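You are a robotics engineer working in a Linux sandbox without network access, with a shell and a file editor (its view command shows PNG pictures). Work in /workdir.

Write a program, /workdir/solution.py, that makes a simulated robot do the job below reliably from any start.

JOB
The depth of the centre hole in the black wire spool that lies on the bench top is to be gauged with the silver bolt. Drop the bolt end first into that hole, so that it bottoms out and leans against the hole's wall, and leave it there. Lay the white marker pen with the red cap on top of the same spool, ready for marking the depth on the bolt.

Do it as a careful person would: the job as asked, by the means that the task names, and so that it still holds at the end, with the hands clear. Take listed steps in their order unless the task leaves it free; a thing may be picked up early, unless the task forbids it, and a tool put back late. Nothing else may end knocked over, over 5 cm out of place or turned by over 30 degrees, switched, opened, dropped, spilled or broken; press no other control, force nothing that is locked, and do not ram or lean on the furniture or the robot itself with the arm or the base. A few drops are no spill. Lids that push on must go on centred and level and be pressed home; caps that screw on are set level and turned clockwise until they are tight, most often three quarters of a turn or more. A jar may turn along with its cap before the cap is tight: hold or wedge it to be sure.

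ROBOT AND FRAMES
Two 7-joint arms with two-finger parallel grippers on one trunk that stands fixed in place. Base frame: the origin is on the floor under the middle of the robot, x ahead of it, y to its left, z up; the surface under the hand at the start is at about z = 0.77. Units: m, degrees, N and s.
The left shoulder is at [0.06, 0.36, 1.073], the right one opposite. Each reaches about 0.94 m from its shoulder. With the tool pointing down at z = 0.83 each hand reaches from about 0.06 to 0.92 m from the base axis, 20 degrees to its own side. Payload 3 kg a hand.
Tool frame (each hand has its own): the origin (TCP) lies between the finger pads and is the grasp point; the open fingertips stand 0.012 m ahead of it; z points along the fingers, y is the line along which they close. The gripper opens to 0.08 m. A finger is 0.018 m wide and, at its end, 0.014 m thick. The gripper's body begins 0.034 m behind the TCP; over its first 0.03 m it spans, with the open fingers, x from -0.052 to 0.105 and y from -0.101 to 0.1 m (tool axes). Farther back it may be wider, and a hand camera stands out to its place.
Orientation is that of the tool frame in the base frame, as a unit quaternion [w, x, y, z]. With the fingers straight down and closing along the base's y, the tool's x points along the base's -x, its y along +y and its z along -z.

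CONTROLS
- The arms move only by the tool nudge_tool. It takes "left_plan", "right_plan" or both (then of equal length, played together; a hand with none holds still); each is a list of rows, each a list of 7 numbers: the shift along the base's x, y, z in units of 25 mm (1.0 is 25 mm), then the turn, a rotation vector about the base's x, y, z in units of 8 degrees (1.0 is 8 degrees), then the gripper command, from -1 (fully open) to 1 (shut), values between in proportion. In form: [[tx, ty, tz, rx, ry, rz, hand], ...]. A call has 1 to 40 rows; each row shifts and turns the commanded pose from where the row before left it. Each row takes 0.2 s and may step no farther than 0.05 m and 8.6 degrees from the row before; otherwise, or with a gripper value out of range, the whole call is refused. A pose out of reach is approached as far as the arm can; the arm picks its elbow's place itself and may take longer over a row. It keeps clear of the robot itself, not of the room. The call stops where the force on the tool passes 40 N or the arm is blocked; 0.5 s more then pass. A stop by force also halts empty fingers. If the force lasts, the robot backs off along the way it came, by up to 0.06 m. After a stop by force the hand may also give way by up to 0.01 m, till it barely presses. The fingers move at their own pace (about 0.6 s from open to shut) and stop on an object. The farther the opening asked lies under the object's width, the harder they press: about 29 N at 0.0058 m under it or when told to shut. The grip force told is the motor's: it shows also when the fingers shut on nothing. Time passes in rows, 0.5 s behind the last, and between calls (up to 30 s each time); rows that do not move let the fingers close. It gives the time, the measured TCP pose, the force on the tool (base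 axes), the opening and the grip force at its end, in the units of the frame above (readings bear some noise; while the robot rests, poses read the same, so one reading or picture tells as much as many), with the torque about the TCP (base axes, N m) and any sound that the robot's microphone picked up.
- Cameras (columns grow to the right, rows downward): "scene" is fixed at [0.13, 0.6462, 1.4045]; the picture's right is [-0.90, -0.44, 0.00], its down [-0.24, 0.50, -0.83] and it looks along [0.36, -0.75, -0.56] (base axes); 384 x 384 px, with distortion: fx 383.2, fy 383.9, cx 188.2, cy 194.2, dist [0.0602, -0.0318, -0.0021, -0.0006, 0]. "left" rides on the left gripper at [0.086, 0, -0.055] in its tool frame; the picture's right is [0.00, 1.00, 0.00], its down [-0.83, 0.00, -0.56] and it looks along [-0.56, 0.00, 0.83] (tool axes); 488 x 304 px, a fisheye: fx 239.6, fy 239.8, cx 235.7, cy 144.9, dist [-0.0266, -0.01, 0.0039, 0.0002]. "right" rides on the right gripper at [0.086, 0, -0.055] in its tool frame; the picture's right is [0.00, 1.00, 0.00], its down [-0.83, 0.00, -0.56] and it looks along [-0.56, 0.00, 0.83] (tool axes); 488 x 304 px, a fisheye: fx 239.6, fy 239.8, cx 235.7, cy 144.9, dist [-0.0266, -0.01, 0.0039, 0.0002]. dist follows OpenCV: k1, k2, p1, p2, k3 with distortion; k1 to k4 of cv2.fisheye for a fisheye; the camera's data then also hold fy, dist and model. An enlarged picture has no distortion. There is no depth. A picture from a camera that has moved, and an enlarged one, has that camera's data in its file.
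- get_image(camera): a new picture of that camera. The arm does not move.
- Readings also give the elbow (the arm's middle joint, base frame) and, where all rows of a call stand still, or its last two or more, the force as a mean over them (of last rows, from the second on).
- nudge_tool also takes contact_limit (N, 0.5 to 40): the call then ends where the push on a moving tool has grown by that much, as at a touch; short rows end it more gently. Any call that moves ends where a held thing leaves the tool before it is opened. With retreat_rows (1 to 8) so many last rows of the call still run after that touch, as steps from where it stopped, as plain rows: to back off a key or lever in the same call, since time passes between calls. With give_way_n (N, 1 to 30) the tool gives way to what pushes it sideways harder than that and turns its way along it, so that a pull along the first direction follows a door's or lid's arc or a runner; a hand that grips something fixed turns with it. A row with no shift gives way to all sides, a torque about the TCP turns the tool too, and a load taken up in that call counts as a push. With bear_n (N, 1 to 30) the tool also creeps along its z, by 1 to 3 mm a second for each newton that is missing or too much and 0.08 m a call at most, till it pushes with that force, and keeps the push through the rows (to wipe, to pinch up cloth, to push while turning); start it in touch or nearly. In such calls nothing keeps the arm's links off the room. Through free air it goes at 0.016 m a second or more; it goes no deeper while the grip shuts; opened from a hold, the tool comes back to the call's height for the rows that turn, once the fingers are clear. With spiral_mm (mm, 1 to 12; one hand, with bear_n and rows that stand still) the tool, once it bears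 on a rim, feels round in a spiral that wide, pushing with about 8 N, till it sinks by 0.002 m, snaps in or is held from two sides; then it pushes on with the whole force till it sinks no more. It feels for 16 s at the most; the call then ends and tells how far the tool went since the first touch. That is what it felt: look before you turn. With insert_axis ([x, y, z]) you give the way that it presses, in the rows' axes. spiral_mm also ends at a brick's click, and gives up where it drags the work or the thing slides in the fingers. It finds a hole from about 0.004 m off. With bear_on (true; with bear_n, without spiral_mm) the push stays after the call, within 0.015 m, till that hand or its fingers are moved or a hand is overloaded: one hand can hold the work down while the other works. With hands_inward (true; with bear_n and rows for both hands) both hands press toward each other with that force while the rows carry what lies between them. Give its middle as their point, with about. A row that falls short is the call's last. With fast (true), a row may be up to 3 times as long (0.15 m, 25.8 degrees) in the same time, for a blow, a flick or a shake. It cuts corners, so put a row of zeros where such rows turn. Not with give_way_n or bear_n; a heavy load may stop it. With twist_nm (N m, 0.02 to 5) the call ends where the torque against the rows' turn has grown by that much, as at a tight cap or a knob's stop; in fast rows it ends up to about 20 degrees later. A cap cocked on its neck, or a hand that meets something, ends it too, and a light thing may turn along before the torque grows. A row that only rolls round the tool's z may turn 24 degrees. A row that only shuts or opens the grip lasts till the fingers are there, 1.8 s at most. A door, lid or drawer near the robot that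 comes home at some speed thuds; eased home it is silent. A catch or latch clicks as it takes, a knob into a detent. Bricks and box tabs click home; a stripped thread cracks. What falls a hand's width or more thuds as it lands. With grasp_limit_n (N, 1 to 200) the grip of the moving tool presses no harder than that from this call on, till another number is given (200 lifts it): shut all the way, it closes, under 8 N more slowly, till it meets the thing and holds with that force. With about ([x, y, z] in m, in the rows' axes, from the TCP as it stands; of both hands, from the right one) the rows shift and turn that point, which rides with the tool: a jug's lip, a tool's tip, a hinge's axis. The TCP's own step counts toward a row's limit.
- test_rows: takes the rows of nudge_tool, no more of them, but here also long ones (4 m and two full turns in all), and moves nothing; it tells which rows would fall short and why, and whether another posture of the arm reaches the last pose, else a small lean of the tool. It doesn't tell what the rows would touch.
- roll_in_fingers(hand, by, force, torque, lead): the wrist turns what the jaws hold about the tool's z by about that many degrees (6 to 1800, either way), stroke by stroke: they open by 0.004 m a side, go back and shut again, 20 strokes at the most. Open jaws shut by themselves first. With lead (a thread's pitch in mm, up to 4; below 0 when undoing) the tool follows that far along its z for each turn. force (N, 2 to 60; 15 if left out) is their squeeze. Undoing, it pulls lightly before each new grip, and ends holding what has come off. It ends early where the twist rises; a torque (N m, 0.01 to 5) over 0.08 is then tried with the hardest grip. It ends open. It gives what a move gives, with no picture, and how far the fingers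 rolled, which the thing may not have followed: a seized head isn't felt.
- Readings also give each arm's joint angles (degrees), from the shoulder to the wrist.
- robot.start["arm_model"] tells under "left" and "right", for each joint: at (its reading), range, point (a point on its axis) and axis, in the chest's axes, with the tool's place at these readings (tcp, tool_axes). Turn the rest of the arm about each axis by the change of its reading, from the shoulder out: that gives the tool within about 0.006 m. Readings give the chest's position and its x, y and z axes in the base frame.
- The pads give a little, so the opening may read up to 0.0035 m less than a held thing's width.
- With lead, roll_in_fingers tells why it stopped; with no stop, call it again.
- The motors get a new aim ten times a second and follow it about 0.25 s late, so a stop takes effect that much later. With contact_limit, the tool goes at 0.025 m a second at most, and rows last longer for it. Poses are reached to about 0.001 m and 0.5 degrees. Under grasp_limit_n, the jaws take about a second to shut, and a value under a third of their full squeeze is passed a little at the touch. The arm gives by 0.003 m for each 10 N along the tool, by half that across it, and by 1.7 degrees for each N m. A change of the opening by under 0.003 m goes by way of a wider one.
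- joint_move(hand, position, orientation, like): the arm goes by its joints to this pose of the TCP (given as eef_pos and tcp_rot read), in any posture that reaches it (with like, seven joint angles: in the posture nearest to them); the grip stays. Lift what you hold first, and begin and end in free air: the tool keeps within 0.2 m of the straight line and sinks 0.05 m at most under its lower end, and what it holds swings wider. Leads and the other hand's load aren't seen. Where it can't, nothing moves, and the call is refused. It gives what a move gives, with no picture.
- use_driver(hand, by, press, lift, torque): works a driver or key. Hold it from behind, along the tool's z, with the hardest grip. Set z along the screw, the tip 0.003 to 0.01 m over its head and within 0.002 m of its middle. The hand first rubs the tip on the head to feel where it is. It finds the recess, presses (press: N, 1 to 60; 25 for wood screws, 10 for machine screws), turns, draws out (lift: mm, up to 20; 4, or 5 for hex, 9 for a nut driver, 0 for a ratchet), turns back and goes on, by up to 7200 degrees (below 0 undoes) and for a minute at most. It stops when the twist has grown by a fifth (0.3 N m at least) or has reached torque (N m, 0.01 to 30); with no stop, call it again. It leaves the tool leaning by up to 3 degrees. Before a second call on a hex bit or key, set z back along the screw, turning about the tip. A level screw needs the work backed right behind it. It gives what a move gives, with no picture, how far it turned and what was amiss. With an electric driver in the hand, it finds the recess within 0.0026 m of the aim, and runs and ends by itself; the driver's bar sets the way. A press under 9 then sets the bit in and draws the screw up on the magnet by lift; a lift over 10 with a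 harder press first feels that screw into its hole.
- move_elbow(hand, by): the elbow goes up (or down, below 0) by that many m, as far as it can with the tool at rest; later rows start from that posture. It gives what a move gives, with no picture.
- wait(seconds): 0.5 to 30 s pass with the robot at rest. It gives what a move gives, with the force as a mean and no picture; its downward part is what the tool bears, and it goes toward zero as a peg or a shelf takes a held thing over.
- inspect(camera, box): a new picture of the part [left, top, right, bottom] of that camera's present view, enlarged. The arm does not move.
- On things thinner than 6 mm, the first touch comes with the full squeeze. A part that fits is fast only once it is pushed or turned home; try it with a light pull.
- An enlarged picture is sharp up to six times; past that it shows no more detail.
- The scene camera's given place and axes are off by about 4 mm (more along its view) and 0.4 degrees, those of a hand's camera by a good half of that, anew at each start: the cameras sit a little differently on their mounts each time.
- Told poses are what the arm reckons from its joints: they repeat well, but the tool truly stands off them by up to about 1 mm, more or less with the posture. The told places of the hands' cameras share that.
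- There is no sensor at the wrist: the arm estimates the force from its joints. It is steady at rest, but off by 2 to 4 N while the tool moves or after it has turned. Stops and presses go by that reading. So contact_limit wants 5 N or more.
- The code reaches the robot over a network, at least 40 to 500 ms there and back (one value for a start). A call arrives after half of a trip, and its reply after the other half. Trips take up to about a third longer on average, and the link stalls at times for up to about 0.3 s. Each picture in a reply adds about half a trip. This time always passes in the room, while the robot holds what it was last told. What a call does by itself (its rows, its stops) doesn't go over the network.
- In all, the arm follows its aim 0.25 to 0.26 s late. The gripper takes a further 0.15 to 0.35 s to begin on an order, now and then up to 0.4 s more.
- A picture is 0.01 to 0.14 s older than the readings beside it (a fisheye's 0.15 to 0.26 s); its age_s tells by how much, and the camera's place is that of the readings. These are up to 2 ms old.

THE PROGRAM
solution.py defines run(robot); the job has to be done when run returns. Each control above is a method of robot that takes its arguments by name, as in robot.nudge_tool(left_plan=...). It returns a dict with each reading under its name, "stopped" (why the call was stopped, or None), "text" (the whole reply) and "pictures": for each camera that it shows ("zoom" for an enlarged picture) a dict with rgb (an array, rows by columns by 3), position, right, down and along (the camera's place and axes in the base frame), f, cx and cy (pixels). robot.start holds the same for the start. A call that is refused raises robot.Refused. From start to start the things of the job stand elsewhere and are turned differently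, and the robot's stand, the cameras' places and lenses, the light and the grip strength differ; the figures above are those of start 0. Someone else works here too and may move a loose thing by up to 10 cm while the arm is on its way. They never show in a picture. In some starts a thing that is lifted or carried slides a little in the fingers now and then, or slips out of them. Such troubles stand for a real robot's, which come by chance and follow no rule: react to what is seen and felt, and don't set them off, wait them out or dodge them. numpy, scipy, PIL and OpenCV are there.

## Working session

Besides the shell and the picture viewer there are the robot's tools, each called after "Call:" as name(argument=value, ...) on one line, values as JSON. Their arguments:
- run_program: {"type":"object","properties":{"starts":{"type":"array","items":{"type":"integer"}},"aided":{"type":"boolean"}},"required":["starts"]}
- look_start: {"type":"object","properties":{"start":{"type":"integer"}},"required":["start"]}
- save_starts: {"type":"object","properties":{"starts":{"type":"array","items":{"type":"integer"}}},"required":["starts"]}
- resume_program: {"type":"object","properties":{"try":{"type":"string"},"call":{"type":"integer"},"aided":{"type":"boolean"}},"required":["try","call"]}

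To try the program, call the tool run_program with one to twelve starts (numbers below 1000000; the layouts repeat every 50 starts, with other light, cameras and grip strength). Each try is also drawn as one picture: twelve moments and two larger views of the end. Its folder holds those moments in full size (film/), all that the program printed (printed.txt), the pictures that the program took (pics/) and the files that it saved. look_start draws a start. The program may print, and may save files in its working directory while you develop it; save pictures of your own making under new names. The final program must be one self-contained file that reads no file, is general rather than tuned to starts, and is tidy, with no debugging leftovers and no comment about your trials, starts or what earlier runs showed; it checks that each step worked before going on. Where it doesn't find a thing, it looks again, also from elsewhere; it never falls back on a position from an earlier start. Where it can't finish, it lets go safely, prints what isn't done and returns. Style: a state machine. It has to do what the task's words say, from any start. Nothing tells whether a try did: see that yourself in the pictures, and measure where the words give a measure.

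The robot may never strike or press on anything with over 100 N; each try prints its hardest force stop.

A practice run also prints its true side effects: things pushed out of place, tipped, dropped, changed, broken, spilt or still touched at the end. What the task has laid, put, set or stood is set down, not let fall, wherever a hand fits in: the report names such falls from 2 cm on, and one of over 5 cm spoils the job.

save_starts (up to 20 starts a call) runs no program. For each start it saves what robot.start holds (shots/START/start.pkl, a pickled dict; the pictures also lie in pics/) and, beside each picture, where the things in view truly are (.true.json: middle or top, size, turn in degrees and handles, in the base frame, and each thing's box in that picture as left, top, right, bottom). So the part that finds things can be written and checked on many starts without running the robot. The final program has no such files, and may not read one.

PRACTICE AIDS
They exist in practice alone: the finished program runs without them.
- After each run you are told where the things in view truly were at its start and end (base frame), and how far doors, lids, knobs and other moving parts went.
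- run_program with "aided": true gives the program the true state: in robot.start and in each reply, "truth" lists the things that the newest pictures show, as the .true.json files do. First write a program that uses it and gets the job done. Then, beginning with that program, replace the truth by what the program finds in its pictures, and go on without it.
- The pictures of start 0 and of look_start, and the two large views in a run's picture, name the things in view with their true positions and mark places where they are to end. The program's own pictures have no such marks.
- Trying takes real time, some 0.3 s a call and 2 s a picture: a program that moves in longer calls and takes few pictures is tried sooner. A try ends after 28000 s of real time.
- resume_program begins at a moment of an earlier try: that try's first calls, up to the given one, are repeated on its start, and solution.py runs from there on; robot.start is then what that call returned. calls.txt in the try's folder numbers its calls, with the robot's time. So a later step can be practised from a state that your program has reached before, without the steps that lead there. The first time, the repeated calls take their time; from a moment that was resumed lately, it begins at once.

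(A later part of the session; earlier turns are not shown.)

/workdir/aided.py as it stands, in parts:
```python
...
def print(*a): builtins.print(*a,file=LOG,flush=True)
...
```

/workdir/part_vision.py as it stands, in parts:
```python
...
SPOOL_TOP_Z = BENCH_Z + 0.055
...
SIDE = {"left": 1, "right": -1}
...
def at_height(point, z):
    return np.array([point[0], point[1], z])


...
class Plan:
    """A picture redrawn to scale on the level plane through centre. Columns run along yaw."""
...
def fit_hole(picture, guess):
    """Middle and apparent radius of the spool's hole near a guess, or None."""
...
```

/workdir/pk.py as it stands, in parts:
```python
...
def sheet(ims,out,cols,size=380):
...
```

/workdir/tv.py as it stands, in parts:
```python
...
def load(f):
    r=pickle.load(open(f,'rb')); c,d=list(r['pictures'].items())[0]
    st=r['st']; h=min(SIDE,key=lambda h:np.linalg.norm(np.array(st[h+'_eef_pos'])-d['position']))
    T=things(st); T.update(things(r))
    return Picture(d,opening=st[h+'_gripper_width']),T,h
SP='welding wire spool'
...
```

```bash
cd /workdir && cat aided.py
```

```text
import numpy as np, cv2, pickle, itertools
from scipy.spatial.transform import Rotation as Rot
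import builtins
LOG=open('log.txt','w')
def print(*a): builtins.print(*a,file=LOG,flush=True)
BENCH=.77; TOP=.825; SR=.1; HR=.026
CAM=np.array([.086,0,-.055]); UP=np.array([0,0,1.])
SIDE={'left':1,'right':-1}
def frame(a): return Rot.from_euler('ZXY',[a[0],a[2],a[1]],degrees=True).as_matrix()@np.diag([-1.,1,-1])
def unit(d): return np.array([np.cos(np.radians(d)),np.sin(np.radians(d)),0])
def wrap(a): return (a+180)%360-180
def heading(h,p): return np.degrees(np.arctan2(p[1]-.36*SIDE[h],p[0]-.06))
def project(c,P):
    d=np.atleast_2d(P)-c['position']; x=d@c['right'];y=d@c['down'];z=d@c['along']
    r=np.hypot(x,y)+1e-12; t=np.arctan2(r,z);k=c['dist']
    td=t*(1+k[0]*t**2+k[1]*t**4+k[2]*t**6+k[3]*t**8); a=x/r*td;b=y/r*td
    return np.stack([c['cx']+c['f']*a,c['cy']+c.get('fy',c['f'])*b],-1)
def block(x,y,z):
    ax=[np.linspace(a,b,int(abs(b-a)/.006)+2) for a,b in (x,y)]+[np.array(z)]
    return np.stack(np.meshgrid(*ax),-1).reshape(-1,3)
BODY=np.vstack([block((-.021,.021),(-.103,.103),(-.034,-.06)),block((-.052,-.02),(-.017,.017),(-.044,-.08))]+[block((x,x),(-.016,.016),(z,)) for x,z in((.073,-.06),(.091,-.047),(.108,-.068))])
def fingers(w):
    f=np.vstack([block((-.009,.009),(w/2,w/2+.0145),(.012,-.007)),block((-.0105,.0105),(w/2+.01,w/2+.0255),(-.022,-.034)),block((-.01,.01),(w/2+.01,w/2+.02),(-.0145,))])
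    return np.vstack([f,f*[1,-1,1]])
def gap(P,S):
    a=np.hypot(*(P[:,:2]-S[:2]).T)-SR; b=P[:,2]-TOP
    return np.maximum(a-.003,b).min()
def grasp(point,support,a,w):
    R=frame(a); z=support+.0015-(fingers(w)@R.T)[:,2].min()
    return point-R[:,2]*(point[2]-z)/R[2,2]
class Bot:
    def __init__(s,robot):
        s.r=robot; s.st=robot.start; s.w={'left':.08,'right':.08}; s.n=0
        s.p={h:np.array(s.st[h+'_eef_pos']) for h in SIDE}; s.a={h:np.zeros(3) for h in SIDE}
        s.T={}; s.truth(robot.start); s.lens=robot.start['pictures']
    def truth(s,r):
        t=r.get('truth') or []
        for x in (t['things'] if isinstance(t,dict) else t): s.T[x['name']]=x
    def pose(s,h):
        q=s.st[h+'_tcp_rot']; return np.array(s.st[h+'_eef_pos']),Rot.from_quat([*q[1:],q[0]]).as_matrix()
    def rows(s,h,way,step=.035):
        p0,a0=s.p[h],s.a[h]; rows=[]
        for p,a in way:
            p=np.array(p,float);a=np.array(a,float)
            n=int(max(1,np.ceil(np.linalg.norm(p-p0)/step),np.ceil(np.linalg.norm(a-a0)/7.5)))
            for i in range(n):
                w=Rot.from_matrix(frame(a0+(a-a0)*(i+1)/n)@frame(a0+(a-a0)*i/n).T).as_rotvec(degrees=True)
                rows.append([float(x) for x in [*((p-p0)/n/.025),*(w/8),1-s.w[h]/.04]])
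            p0,a0=p,a
        return rows,p0,a0
    def go(s,h,way,step=.035,tag='',**k):
        rows,p,a=s.rows(h,way,step)
        for i in range(0,len(rows),40):
            s.st=s.r.nudge_tool(**{h+'_plan':rows[i:i+40]},**k)
            if s.st['stopped']: break
        s.p[h],s.a[h]=p,a
        p1,R1=s.pose(h)
        print(s.st['clock'],tag,h,np.round(p,4),a.round(),'err',np.round((p1-p)*1000,1),np.degrees(Rot.from_matrix(frame(a)@R1.T).magnitude()).round(2),s.st['stopped'],s.st[h+'_joint angles'],s.st[h+'_contact_force'],s.st[h+'_gripper_width'],s.st[h+'_grip_force'],[ (k,v) for k,v in s.st.items() if 'sound' in k or 'hear' in k])
        if s.st.get('truth'): print('      TR',[(t['name'][:4],t['centre'],t.get('yaw'),t.get('tilt')) for t in (s.st['truth']['things'] if isinstance(s.st['truth'],dict) else s.st['truth']) if t['name'] in('bolt','marker pen')])
        if s.st['stopped']:
            print(s.st['text'])
            s.p[h]=p1; e=Rot.from_matrix(R1@np.diag([-1.,1,-1])).as_euler('ZXY',degrees=True)[[0,2,1]]
            mid=heading(h,p1)-45*SIDE[h]; e[0]=mid+wrap(e[0]-mid); s.a[h]=e
        return s.st
    def grip(s,h,w,n=2,**k):
        s.w[h]=w; s.go(h,[(s.p[h],s.a[h])]*n,tag='grip',**k)
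    def keep(s,r,name):
        s.truth(r); s.n+=1; r['st']={k:v for k,v in s.st.items() if k!='pictures'}
        pickle.dump(r,open(f'{s.n:02d}_{name}.pkl','wb'))
        print('   ',name,[(n[:4],s.T[n]['centre'],s.T[n].get('yaw'),s.T[n].get('tilt'),s.T[n].get('foot_top_z')) for n in('bolt','marker pen','welding wire spool')])
    def snap(s,h,name): s.keep(s.r.get_image(camera=h),name)
    def zoom(s,h,P,rad,name):
        p,R=s.pose(h); c=dict(s.lens[h],position=p+R@CAM,right=R[:,1],down=R@[-.8263,0,-.5632],along=R@[-.5632,0,.8263])
        u,v=project(c,P)[0]; half=min(150,c['f']*rad/np.linalg.norm(P-c['position']))
        u=np.clip(u,half,488-half);v=np.clip(v,half,304-half)
        s.keep(s.r.inspect(camera=h,box=[int(u-half),int(v-half),int(u+half),int(v+half)]),name)
    def view(s,h,P,d):
        reach=np.hypot(P[0]-.06,P[1]-.36*SIDE[h]); pitch=np.interp(reach,[.5,.75],[26,0])
        a=np.array([heading(h,P),pitch,0]); R=frame(a)
        return P-d*R@[-np.sin(np.radians(26)),0,np.cos(np.radians(26))]-R@CAM,a
def run(robot):
    b=Bot(robot); T=b.T
    C=lambda n:np.array(T[n]['centre'])
    spool=lambda:np.array([*C('welding wire spool')[:2],TOP])
    for h in SIDE:
        a=np.array([0,24,0]); b.go(h,[(np.array([.46,.22*SIDE[h],1.18])-frame(a)@CAM,a)],tag='survey')
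    for h in SIDE: b.snap(h,'survey_'+h)
    b.go('right',[([.45,-.40,1.08],[0,10,0])],tag='park')
    h='left'
    for attempt in range(4):
        b.go(h,[b.view(h,C('bolt'),.2)],tag='view'); b.zoom(h,C('bolt'),.05,'boltview')
        c=C('bolt'); sup=TOP if c[2]>.82 else BENCH; c[2]=sup+.0085; yaw=T['bolt']['yaw']; S=spool(); head=c-unit(yaw)*.0255
        best=None
        for (turn,pitch),roll in itertools.product([(0,-15),(180,28),(0,-8),(180,18)],[0,4,-4,8,-8,12,-12]):
            mid=heading(h,c)-45; a=np.array([mid+wrap(yaw+turn-mid),pitch,roll]); p=grasp(head,sup,a,.034)
            g=gap(np.vstack([BODY,fingers(.034)])@frame(a).T+p,S)
            cost=abs(a[0]-mid)/30+abs(roll)/2+(2 if pitch in(-8,18) else 0)
            if g>.002 and abs(a[0]-mid)<145 and(best is None or cost<best[0]): best=cost,p,a
        if best is None: print('NO GRASP'); break
        _,p,a=best; b.w[h]=.034
        way=[(p+UP*.1,a),(p+UP*.05,a)]
        print(robot.test_rows(left_plan=b.rows(h,way)[0])['text'])
        b.go(h,way,tag='hover'); b.zoom(h,c,.05,'bolthover')
        if np.linalg.norm(C('bolt')[:2]-c[:2])>.003: print('MOVED'); continue
        b.go(h,[(p+UP*.025,a)]); b.zoom(h,c,.05,'boltlow')
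        if np.linalg.norm(C('bolt')[:2]-c[:2])>.003: print('MOVED low'); b.go(h,[(p+UP*.1,a)]); continue
        b.go(h,[(p,a)],step=.003,contact_limit=8,tag='down')
        b.grip(h,0)
        R=frame(a); g=R.T@(head-p); ax=R.T@unit(yaw)
        b.go(h,[(p+UP*.08,a)],step=.02,tag='lift'); b.zoom(h,c+UP*.08,.05,'boltlift')
        if b.st[h+'_gripper_width']<.005: print('LOST'); continue
        lean=18
        ai=np.array([heading(h,S)+100,90-lean+a[1],0]) if a[1]<0 else np.array([heading(h,S)-50,-(90-lean-a[1]),0])
        Ri=frame(ai); axi=Ri@ax; hz=axi*[1,1,0]/np.linalg.norm(axi[:2])
        pi=S-hz*.010-Ri@g; pi[2]=TOP+.003-(np.vstack([BODY,fingers(.03)])@Ri.T)[:,2].min()
        b.go(h,[([p[0],p[1],pi[2]+.06],a),(pi+UP*.06,ai)],tag='carry'); b.snap(h,'overhole')
        if b.st[h+'_gripper_width']<.005: print('LOST'); continue
        b.zoom('right',S+UP*.05,.07,'observer')
        pi[:2]+=spool()[:2]-S[:2]
        b.go(h,[(pi+UP*.045,ai)]); b.go(h,[(pi,ai)],step=.004,contact_limit=8,tag='insert'); b.zoom('right',S+UP*.02,.07,'inserted')
        b.grip(h,.036); b.go(h,[(pi+UP*.07,ai)],step=.02)
        b.go(h,[b.view(h,spool(),.2)],tag='view'); b.zoom(h,spool(),.045,'inhole')
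        break
    b.go(h,[([.45,.40,1.08],[0,10,0])],tag='park')
    h='right'
    for attempt in range(4):
        b.go(h,[b.view(h,C('marker pen'),.22)],tag='view'); b.zoom(h,C('marker pen'),.09,'penview')
        c=C('marker pen'); sup=TOP if c[2]>.82 else BENCH; c[2]=sup+.009; yaw=T['marker pen']['yaw']; S=spool(); best=None
        for turn,pitch,roll in itertools.product([0,180],[0,8,-8],[0,4,-4,8,-8,12,-12]):
            mid=heading(h,c)+45; a=np.array([mid+wrap(yaw+turn-mid),pitch,roll]); p=grasp(c,sup,a,.034)
            g=gap(np.vstack([BODY,fingers(.034)])@frame(a).T+p,S)
            cost=abs(a[0]-mid)/30+abs(roll)/2+abs(pitch)/8
            if g>.002 and abs(a[0]-mid)<145 and(best is None or cost<best[0]): best=cost,p,a
        if best is None: print('NO GRASP'); break
        _,p,a=best; b.w[h]=.034
        b.go(h,[(p+UP*.1,a),(p+UP*.07,a)],tag='hover'); b.snap(h,'penhover')
        if np.linalg.norm(C('marker pen')[:2]-c[:2])>.003: print('MOVED'); continue
        b.go(h,[(p+UP*.025,a)]); b.snap(h,'penlow')
        if np.linalg.norm(C('marker pen')[:2]-c[:2])>.003: print('MOVED low'); b.go(h,[(p+UP*.1,a)]); continue
        b.go(h,[(p,a)],step=.003,contact_limit=8,tag='down')
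        b.grip(h,0)
        n=unit(yaw+90); n=n*np.sign(n@(c-S)); q=p+(S+n*.046+UP*.009-c)
        b.go(h,[(p+UP*.08,a),(q+UP*.025,a)],step=.025,tag='carry'); b.snap(h,'penover')
        if b.st[h+'_gripper_width']<.005: print('LOST'); continue
        q[:2]+=spool()[:2]-S[:2]
        b.go(h,[(q+UP*.02,a),(q+UP*.008,a)]); b.go(h,[(q,a)],step=.001,contact_limit=5,tag='lay')
        b.grip(h,.03); b.go(h,[(q+UP*.06,a)],step=.015)
        b.go(h,[b.view(h,spool(),.26)],tag='view'); b.snap(h,'final'); b.zoom(h,spool(),.11,'finalz')
        break
```

```bash
cd /workdir && cat tv.py && echo ------- && cat t5.py && echo ------ && cat pk.py && echo ----- && cat mont.py && echo ---- && cat summ.py; ls runs
```

```text
import sys,glob,pickle,json,time
from part_vision import *
import part_vision as V
def things(r):
    t=r.get('truth') or []
    return {x['name']:x for x in (t['things'] if isinstance(t,dict) else t)}
def load(f):
    r=pickle.load(open(f,'rb')); c,d=list(r['pictures'].items())[0]
    st=r['st']; h=min(SIDE,key=lambda h:np.linalg.norm(np.array(st[h+'_eef_pos'])-d['position']))
    T=things(st); T.update(things(r))
    return Picture(d,opening=st[h+'_gripper_width']),T,h
SP='welding wire spool'
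def spy():
    old=Plan.peaks; L=[]
    def peaks(s,score,least,count):
        c=old(s,score,least,count); L.append([(round(float(score[k]),2),s.points[k]) for k in old(s,score,-9,3)]); return c
    Plan.peaks=peaks; return L
-------
from tv import *
for f in sorted(glob.glob('runs/00[67]*/*inhole.pkl'))+sorted(glob.glob('runs/007_start21/*finalz.pkl')):
    p,T,h=load(f); S=at_height(T[SP]['centre'],SPOOL_TOP_Z); c,r=fit_hole(p,S); b=bolt_in_hole(p,c)
    print(f[9:-4],b and (round(apart(b[0],c)*1e3,1),b[1],round(b[2],2)),round(apart(T['bolt']['centre'],S)*1e3,1))
d=pickle.load(open('runs/004_start0/spoolz.pkl','rb'))['pictures']['zoom']; p=Picture(d); print('empty',bolt_in_hole(p,fit_hole(p,np.array([.48,.05,.825]))[0]))
for n,k,fn in(('bolt','boltlow',bolt_lies_at),('marker pen','penlow',pen_lies_at)):
    o=''
    for f in sorted(glob.glob(f'runs/007*/*{k}.pkl')):
        p,T,h=load(f); r=Rod(np.array(T[n]['centre']),T[n]['yaw'])
        o+=' '+''.join(str(int(fn(p,Rod(r.middle+a*unit(r.yaw)+b*unit(r.yaw+90),r.yaw)))) for a,b in((0,0),(0,.012),(0,-.012),(.03,0),(-.03,0)))
    print(n,o)
o=''
for f in sorted(glob.glob('runs/00[67]*/*penview.pkl')):
    p,T,h=load(f); t=T['marker pen']; r=Rod(np.array(t['centre']),t['yaw']); m=pen_marks(p,r); q=pen_from_marks(*m)
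    o+=f" [{apart(*m)*1e3:.0f} {(q.middle-r.middle)@unit(r.yaw)*1e3:.1f} {wrap(q.yaw-r.yaw):.1f}]"
print(o)
for k in('overhole','penover'):
  o=''
  for f in sorted(glob.glob(f'runs/00[7]*/*{k}.pkl')):
    p,T,h=load(f); S=at_height(T[SP]['centre'],SPOOL_TOP_Z); x=fit_hole(p,S); o+=f" {x and round(apart(x[0],S)*1e3,1)}/{len(spool_guesses(p))}"
  print(k,o)
------
import sys,pickle,numpy as np,cv2
from PIL import Image
def load(f):
    r=pickle.load(open(f,'rb')); return r,list(r['pictures'].values())[0]
def sheet(ims,out,cols,size=380):
    T=[]
    for im,name in ims:
        s=size/max(im.shape[:2]); im=cv2.resize(np.ascontiguousarray(im),None,fx=s,fy=s,interpolation=cv2.INTER_AREA)
        if im.ndim==2: im=np.dstack([im]*3)
        cv2.putText(im,name,(3,12),0,.42,(255,255,0)); T.append(im)
    h=max(t.shape[0] for t in T); M=np.zeros(((len(T)+cols-1)//cols*h,cols*size,3),np.uint8)
    for k,t in enumerate(T): M[k//cols*h:k//cols*h+t.shape[0],k%cols*size:k%cols*size+t.shape[1]]=t
    Image.fromarray(M).save(out)
if __name__=='__main__':
    sheet([(load(f)[1]['rgb'],f[5:-4]) for f in sys.argv[4:]],sys.argv[1],int(sys.argv[2]),int(sys.argv[3]))
-----
import sys
from PIL import Image
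def mont(files,out,cols,scale=1):
    ims=[Image.open(f).convert('RGB') for f in files]
    w=max(i.width for i in ims);h=max(i.height for i in ims)
    rows=(len(ims)+cols-1)//cols
    M=Image.new('RGB',(w*cols,h*rows))
    for k,i in enumerate(ims): M.paste(i,(k%cols*w,k//cols*h))
    if scale!=1: M=M.resize((int(M.width*scale),int(M.height*scale)),Image.LANCZOS)
    M.save(out)
if __name__=='__main__':
    mont(sys.argv[4:],sys.argv[1],int(sys.argv[2]),float(sys.argv[3]))
----
import sys,glob,re,ast
for d in sorted(glob.glob(f'runs/{sys.argv[1]}_*'),key=lambda s:int(s.split('start')[1])):
    o=d[9:]+': '
    for l in open(d+'/log.txt'):
        w=l.split()
        if w[0] in('boltlift','overhole','inserted','inhole','finalz'):
            t=ast.literal_eval(l[l.index('['):]); o+=f"{w[0][:6]} t{t[0][3]} z{t[0][1][2]} | "
        elif w[0]=='penover':
            t=ast.literal_eval(l[l.index('['):]); o+=f"pen t{t[1][3]} z{t[1][1][2]} | "
        elif w[0] in('MOVED','LOST','NO'): o+=l.strip()+' | '
        elif 'err' in w:
            m=re.search(r'err \[([^\]]*)\] ([\d.]+)',l); e=max(abs(float(x)) for x in m[1].split())
            if e>3 or float(m[2])>1.5: o+=f'ERR {w[1]} {e} {m[2]} | '
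            if 'stopped' in l: o+='STOP '+w[1]+' | '
    print(o)
004_start0
005_start0
006_start0
006_start3
007_start1
007_start10
007_start13
007_start15
007_start2
007_start21
007_start24
007_start29
007_start4
007_start49
007_start5
007_start7
```

```bash
cd /workdir && python3 pk.py m1.png 5 300 runs/00[67]*/*inhole.pkl && ls runs/007_start0 runs/007_start1 2>/dev/null
```

```text
runs/007_start1:
01_survey_left.pkl
02_survey_right.pkl
03_boltview.pkl
04_bolthover.pkl
05_boltlow.pkl
06_boltlift.pkl
07_overhole.pkl
08_observer.pkl
09_inserted.pkl
10_inhole.pkl
11_penview.pkl
12_penhover.pkl
13_penlow.pkl
14_penover.pkl
15_final.pkl
16_finalz.pkl
calls.txt
film
film.png
log.txt
pics
printed.txt
solution.py
```

View /workdir/m1.png

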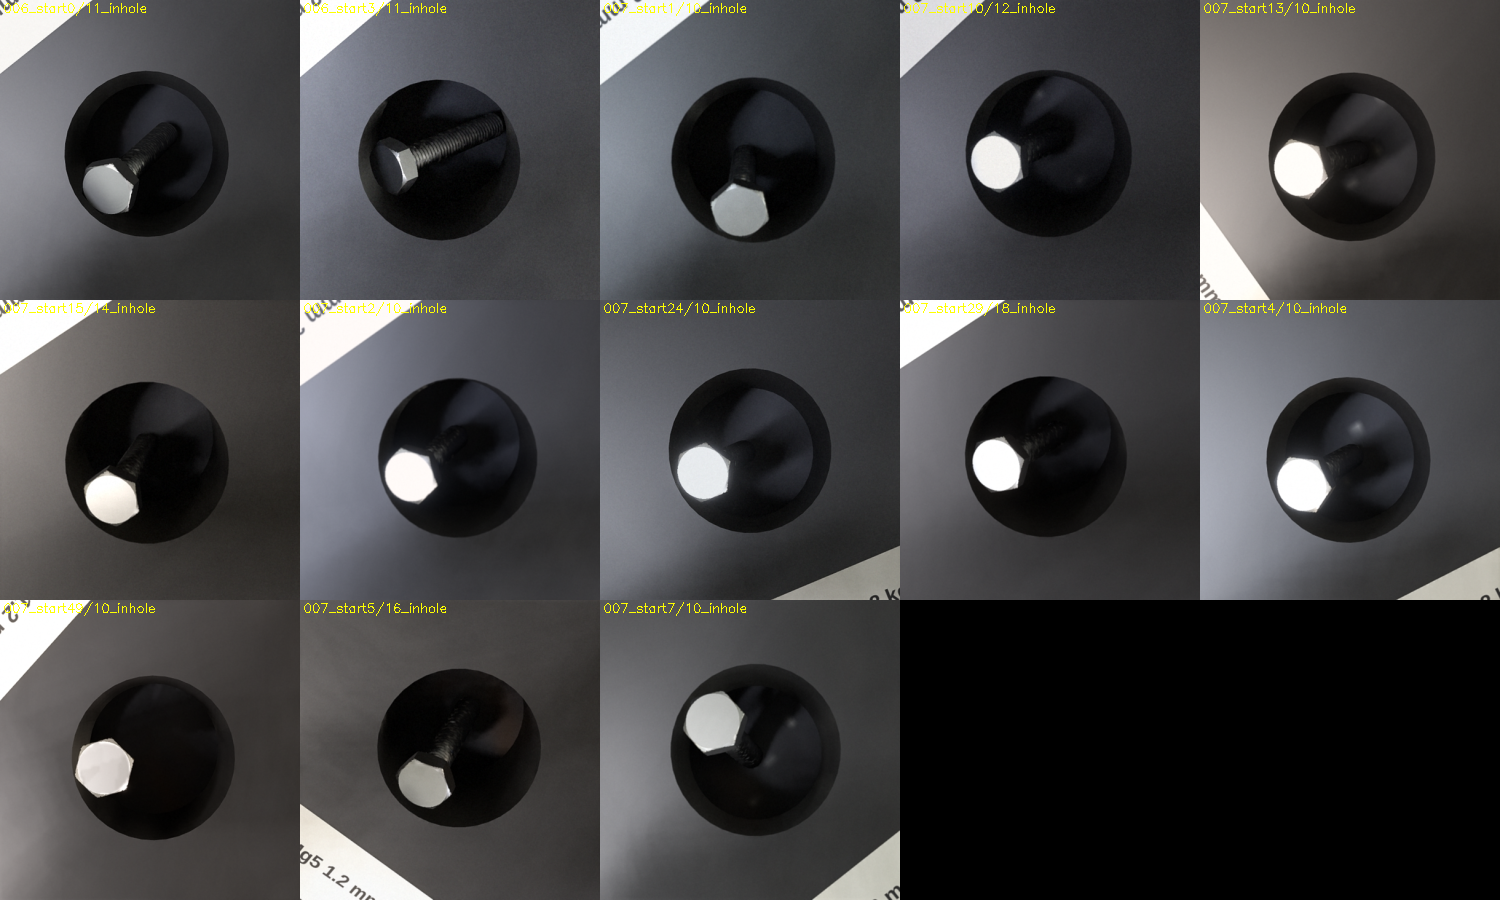

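View /workdir/start0/pics/000_scene.png

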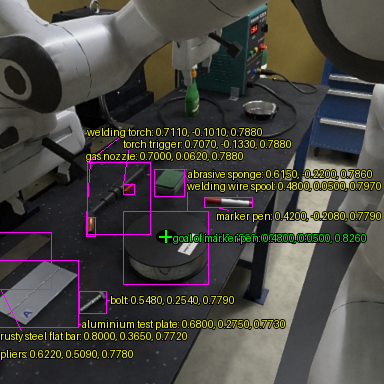

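```bash
cd /workdir && cat > t6.py <<'EOF'
from tv import *
from pk import sheet
ims=[]
for f in sorted(glob.glob('runs/00[67]*/*inhole.pkl'))[2:]+sorted(glob.glob('runs/00[67]*/*inhole.pkl'))[1:2]:
    p,T,h=load(f); S=at_height(T[SP]['centre'],SPOOL_TOP_Z); c,r=fit_hole(p,S)
    plan=Plan(p,c,0.028,0.00015)
    g=plan.rgb.mean(-1)
    ims.append((np.clip(g*6,0,255).astype(np.uint8),f[9:-4]))
sheet(ims,'m1.png',4,370)
EOF
python3 t6.py
```

```text
(no output)
```

View /workdir/m1.png

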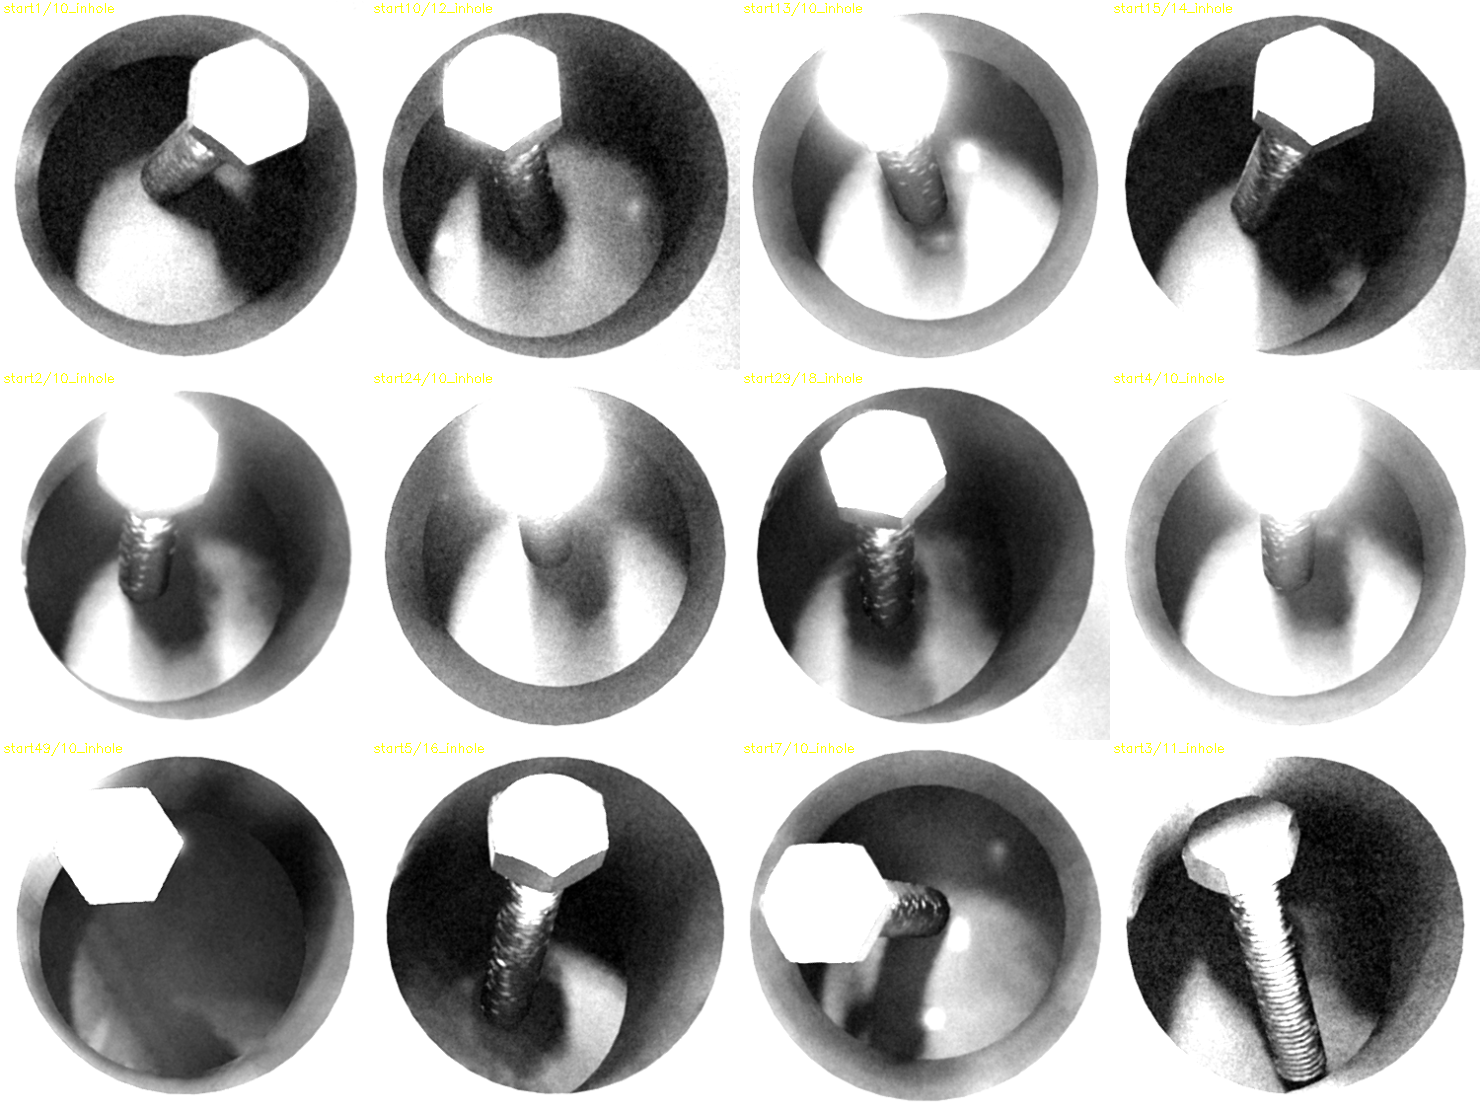

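```bash
cd /workdir && cat > t7.py <<'EOF'
from tv import *
P=[];A=[];S=[];E=[]
for i in range(50):
    r=pickle.load(open(f'shots/{i}/start.pkl','rb'))
    for h in SIDE:
        d=r['pictures'][h]; q=r[h+'_tcp_rot']; R=Rotation.from_quat([*q[1:],q[0]]).as_matrix()
        P.append(R.T@(np.array(d['position'])-r[h+'_eef_pos'])); A.append(R.T@d['along']); S.append((*d['rgb'].shape[:2],d['f'],d['cx'],d['cy'])); E.append([*(np.array(r[h+'_eef_pos'])*[1,SIDE[h],1]),*q])
for X in (P,A,S,E): print(np.min(X,0).round(4),np.max(X,0).round(4))
print({k:type(v).__name__ for k,v in d.items()})
r=pickle.load(open('runs/007_start1/10_inhole.pkl','rb')); print(list(r)); print(list(r['st']))
EOF
python3 t7.py; grep -v TR runs/007_start5/log.txt | cut -c1-230 | head -50
```

```text
[ 0.0847 -0.0011 -0.0554] [ 0.0872  0.0008 -0.0533]
[-0.5645 -0.003   0.8255] [-0.5609  0.0026  0.8279]
[304.  488.  239.6 235.7 144.9] [304.  488.  239.6 235.7 144.9]
[ 3.8500e-01  5.5000e-03  1.0361e+00 -1.0000e-03 -1.0000e-03  1.0000e+00
 -1.0000e-03] [6.8690e-01 3.8020e-01 1.1461e+00 2.0000e-03 1.0000e-03 1.0000e+00
 1.0000e-03]
{'position': 'ndarray', 'right': 'ndarray', 'down': 'ndarray', 'along': 'ndarray', 'f': 'float', 'cx': 'float', 'cy': 'float', 'fy': 'float', 'dist': 'ndarray', 'model': 'str', 'age_s': 'float', 'rgb': 'ndarray'}
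['stopped', 'text', '4.17 times; it has an f, cx and cy of its own', 'truth', 'pictures', 'st']
['stopped', 'text', 'clock', 'left_eef_pos', 'left_tcp_rot', 'left_contact_force', 'left_torque', 'left_gripper_width', 'left_grip_force', 'left_joint angles', 'left_elbow', 'right_eef_pos', 'right_tcp_rot', 'right_contact_force', 'right_torque', 'right_gripper_width', 'right_grip_force', 'right_joint angles', 'right_elbow', "left joints allow a turn about the tool's z of", 'chest position', 'chest axes', 'truth']
1.5 survey left [0.5162 0.22   1.0948] [ 0. 24.  0.] err [ 0.   0.  -0.1] 0.27 None [14.4, 1.4, 0.1, 110.7, 5.8, 91.1, 13.2] [0.8, -0.6, -2.3] 0.0799 0.0 []
3.1 survey right [ 0.5162 -0.22    1.0948] [ 0. 24.  0.] err [-0.3  0.   0.5] 0.35 None [7.1, 1.4, 7.6, 110.7, 5.5, 91.1, 13.5] [-4.3, -2.7, -1.4] 0.0799 0.0 []
    survey_left [('bolt', [0.529, 0.151, 0.779], 122.0, 0, [0.77, 0.787]), ('mark', [0.474, -0.332, 0.779], 22.0, 0, [0.77, 0.788]), ('weld', [0.52, -0.123, 0.797], 3.0, 0, [0.77, 0.825])]
    survey_right [('bolt', [0.529, 0.151, 0.779], 122.0, 0, [0.77, 0.787]), ('mark', [0.474, -0.332, 0.779], 22.0, 0, [0.77, 0.788]), ('weld', [0.52, -0.123, 0.797], 3.0, 0, [0.77, 0.825])]
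5.3 park right [ 0.45 -0.4   1.08] [ 0. 10.  0.] err [ 0.   0.3 -0.1] 0.38 None [-1.8, -21.4, -3.4, 138.0, -1.8, 73.5, -4.4] [-3.3, -1.5, 1.4] 0.0799 0.2 []
7.3 view left [0.575  0.1305 0.8931] [-24.  25.   0.] err [ 0.4 -0.8  0.7] 0.22 None [19.6, 29.6, 5.1, 101.4, -2.3, 73.9, 1.6] [2.2, -1.6, -0.2] 0.0799 0.0 []
    boltview [('bolt', [0.529, 0.151, 0.779], 122.0, 0, [0.77, 0.787]), ('mark', [0.474, -0.332, 0.779], 22.0, 0, [0.77, 0.788]), ('weld', [0.52, -0.123, 0.797], 3.0, 0, [0.77, 0.825])]
every row is in reach
9.6 hover left [0.5447 0.1258 0.8363] [-58.  28.   0.] err [-0.4  0.2  0.5] 0.21 None [22.8, 31.6, 7.5, 108.6, -18.3, 66.6, -16.5] [1.9, -1.9, -0.4] 0.0342 0.0 []
    bolthover [('bolt', [0.474, 0.178, 0.779], 124.0, 0, [0.77, 0.787]), ('mark', [0.474, -0.332, 0.779], 22.0, 0, [0.77, 0.788]), ('weld', [0.52, -0.123, 0.797], 3.0, 0, [0.77, 0.825])]
MOVED
11.3 view left [0.5227 0.1566 0.8919] [-24.  26.   0.] err [-0.3 -0.2 -0.7] 0.16 None [18.4, 21.5, 5.6, 114.9, -1.9, 69.7, 1.5] [2.5, -0.3, -1.6] 0.0342 0.0 []
    boltview [('bolt', [0.474, 0.178, 0.779], 124.0, 0, [0.77, 0.787]), ('mark', [0.474, -0.332, 0.779], 22.0, 0, [0.77, 0.788]), ('weld', [0.52, -0.123, 0.797], 3.0, 0, [0.77, 0.825])]
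every row is in reach
13.6 hover left [0.4906 0.1534 0.8363] [-56.  28.   0.] err [-0.4 -0.   0.2] 0.12 None [21.5, 23.8, 8.2, 122.1, -17.5, 61.3, -14.1] [2.8, -3.6, -0.5] 0.0342 0.0 []
    bolthover [('bolt', [0.474, 0.178, 0.779], 124.0, 0, [0.77, 0.787]), ('mark', [0.474, -0.332, 0.779], 22.0, 0, [0.77, 0.788]), ('weld', [0.52, -0.123, 0.797], 3.0, 0, [0.77, 0.825])]
14.5  left [0.4906 0.1534 0.8113] [-56.  28.   0.] err [-0.2 -0.2  0.2] 0.2 None [21.7, 27.0, 7.8, 121.7, -18.4, 58.7, -13.2] [1.6, -2.0, -0.4] 0.0342 0.1 []
    boltlow [('bolt', [0.474, 0.178, 0.779], 124.0, 0, [0.77, 0.787]), ('mark', [0.474, -0.332, 0.779], 22.0, 0, [0.77, 0.788]), ('weld', [0.52, -0.123, 0.797], 3.0, 0, [0.77, 0.825])]
17.1 down left [0.4906 0.1534 0.7863] [-56.  28.   0.] err [-0.2  0.6 -0.3] 0.12 None [21.9, 30.2, 7.3, 121.2, -19.4, 56.1, -12.2] [-2.8, 1.0, 1.0] 0.0342 0.1 []
18.9 grip left [0.4906 0.1534 0.7863] [-56.  28.   0.] err [-0.1  0.6 -0.2] 0.12 None [21.9, 30.2, 7.3, 121.1, -19.4, 56.1, -12.3] [-3.1, 1.1, 0.8] 0.018 35.1 []
20.3 lift left [0.4906 0.1534 0.8663] [-56.  28.   0.] err [-0.5  0.1  0.1] 0.12 None [21.1, 20.1, 8.9, 122.4, -16.5, 64.4, -15.3] [0.4, 1.0, -1.6] 0.0 26.6 []
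    boltlift [('bolt', [0.479, 0.168, 0.779], 117.0, 0, [0.77, 0.787]), ('mark', [0.474, -0.332, 0.779], 22.0, 0, [0.77, 0.788]), ('weld', [0.52, -0.123, 0.797], 3.0, 0, [0.77, 0.825])]
LOST
21.2 view left [0.5274 0.1458 0.8919] [-25.  26.   0.] err [-36.8   7.7 -25.7] 31.26 stopped in row 1 (left hand): the held thing left the tool; the commanded pose is now the measured one [21.1, 20.2, 8.8, 122.2, -16.4, 64.5, -15.
clock: 21.2
left_eef_pos: [0.4906, 0.1535, 0.8662]
left_tcp_rot: [-0.214, 0.454, 0.857, 0.113]
left_contact_force: [-0.2, -0.8, -0.8]
left_torque: [0.15, 0.07, -0.06]
left_gripper_width: 0.0
left_grip_force: 26.7
left_joint angles: [21.1, 20.2, 8.8, 122.2, -16.4, 64.5, -15.1]
left_elbow: [0.2291, 0.281, 1.341]
right_eef_pos: [0.45, -0.3997, 1.0798]
right_tcp_rot: [-0.089, -0.001, 0.996, 0.002]
right_contact_force: [-3.0, -1.3, -0.9]
right_torque: [0.01, -0.6, -0.05]
right_gripper_width: 0.0799
right_grip_force: 0.1
right_joint angles: [-1.9, -21.4, -3.3, 138.0, -1.9, 73.6, -4.2]
right_elbow: [0.0211, -0.3641, 1.3972]
left joints allow a turn about the tool's z of: [220.0, -140.0]
chest position: [0.0001, -0.0002, 1.0728]
chest axes: [[1.0, 0.0, -0.0002], [0.0, 1.0, 0.0], [0.0002, 0.0, 1.0]]
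stopped in row 1 (left hand): the held thing left the tool; the commanded pose is now the measured one
    boltview [('bolt', [0.479, 0.168, 0.779], 117.0, 0, [0.77, 0.787]), ('mark', [0.474, -0.332, 0.779], 22.0, 0, [0.77, 0.788]), ('weld', [0.52, -0.123, 0.797], 3.0, 0, [0.77, 0.825])]
every row is in reach
22.7 hover left [0.4925 0.1416 0.8363] [-63.  28.   0.] err [-0.4 -0.1  0.3] 0.28 None [22.3, 24.2, 9.3, 121.6, -20.6, 61.0, -17.3] [0.3, 0.7, 0.1] 0.0338 0.2 []
    bolthover [('bolt', [0.479, 0.168, 0.779], 117.0, 0, [0.77, 0.787]), ('mark', [0.474, -0.332, 0.779], 22.0, 0, [0.77, 0.788]), ('weld', [0.52, -0.123, 0.797], 3.0, 0, [0.77, 0.825])]
23.7  left [0.4925 0.1416 0.8113] [-63.  28.   0.] err [-0.1  0.2  0.7] 0.28 None [22.5, 27.3, 8.8, 121.1, -21.7, 58.5, -16.2] [-1.7, -0.2, -0.3] 0.0338 0.1 []
```

```bash
cd /workdir && cat > t7.py <<'EOF'
from tv import *
for d in sorted(glob.glob('runs/007*'))[:6]:
    D=[]
    for f in sorted(glob.glob(d+'/*.pkl')):
        p,T,h=load(f); st=pickle.load(open(f,'rb'))['st']
        if h=='left': D.append(p.tool_axes.T@(p.tcp-st[h+'_eef_pos'])*1e3)
    print(d,np.mean(D,0).round(2),np.std(D,0).round(2))
D=[]
for i in range(50):
    r=pickle.load(open(f'shots/{i}/start.pkl','rb')); D.append([i,*r['left_eef_pos'],*r['right_eef_pos']])
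D=np.array(D); print(D[np.argsort(D[:,2]-D[:,5])[:5]].round(3)); print(D[np.argsort(-D[:,5])[:3]].round(3))
EOF
python3 t7.py
```

```text
runs/007_start1 [-0.23  0.28  1.09] [0.59 0.27 0.46]
runs/007_start10 [-0.05  0.57  0.97] [0.43 0.39 0.27]
runs/007_start13 [-0.79  0.05  0.82] [0.23 0.43 0.18]
runs/007_start15 [-0.56  0.39  0.99] [0.31 0.19 0.46]
runs/007_start2 [-0.54  0.53  0.97] [0.42 0.19 0.24]
runs/007_start21 [-0.14  0.56  0.91] [0.23 0.32 0.31]
[[ 3.700e+01  4.950e-01  1.950e-01  1.133e+00  5.110e-01 -1.440e-01
   1.068e+00]
 [ 1.500e+01  5.140e-01  2.130e-01  1.115e+00  5.110e-01 -1.360e-01
   1.051e+00]
 [ 1.700e+01  4.000e-01  3.450e-01  1.123e+00  5.320e-01 -6.000e-03
   1.036e+00]
 [ 3.200e+01  4.820e-01  2.970e-01  1.051e+00  4.060e-01 -5.900e-02
   1.092e+00]
 [ 1.000e+00  5.300e-01  3.110e-01  1.141e+00  4.060e-01 -6.200e-02
   1.062e+00]]
[[ 1.700e+01  4.000e-01  3.450e-01  1.123e+00  5.320e-01 -6.000e-03
   1.036e+00]
 [ 3.200e+01  4.820e-01  2.970e-01  1.051e+00  4.060e-01 -5.900e-02
   1.092e+00]
 [ 1.000e+00  5.300e-01  3.110e-01  1.141e+00  4.060e-01 -6.200e-02
   1.062e+00]]
```

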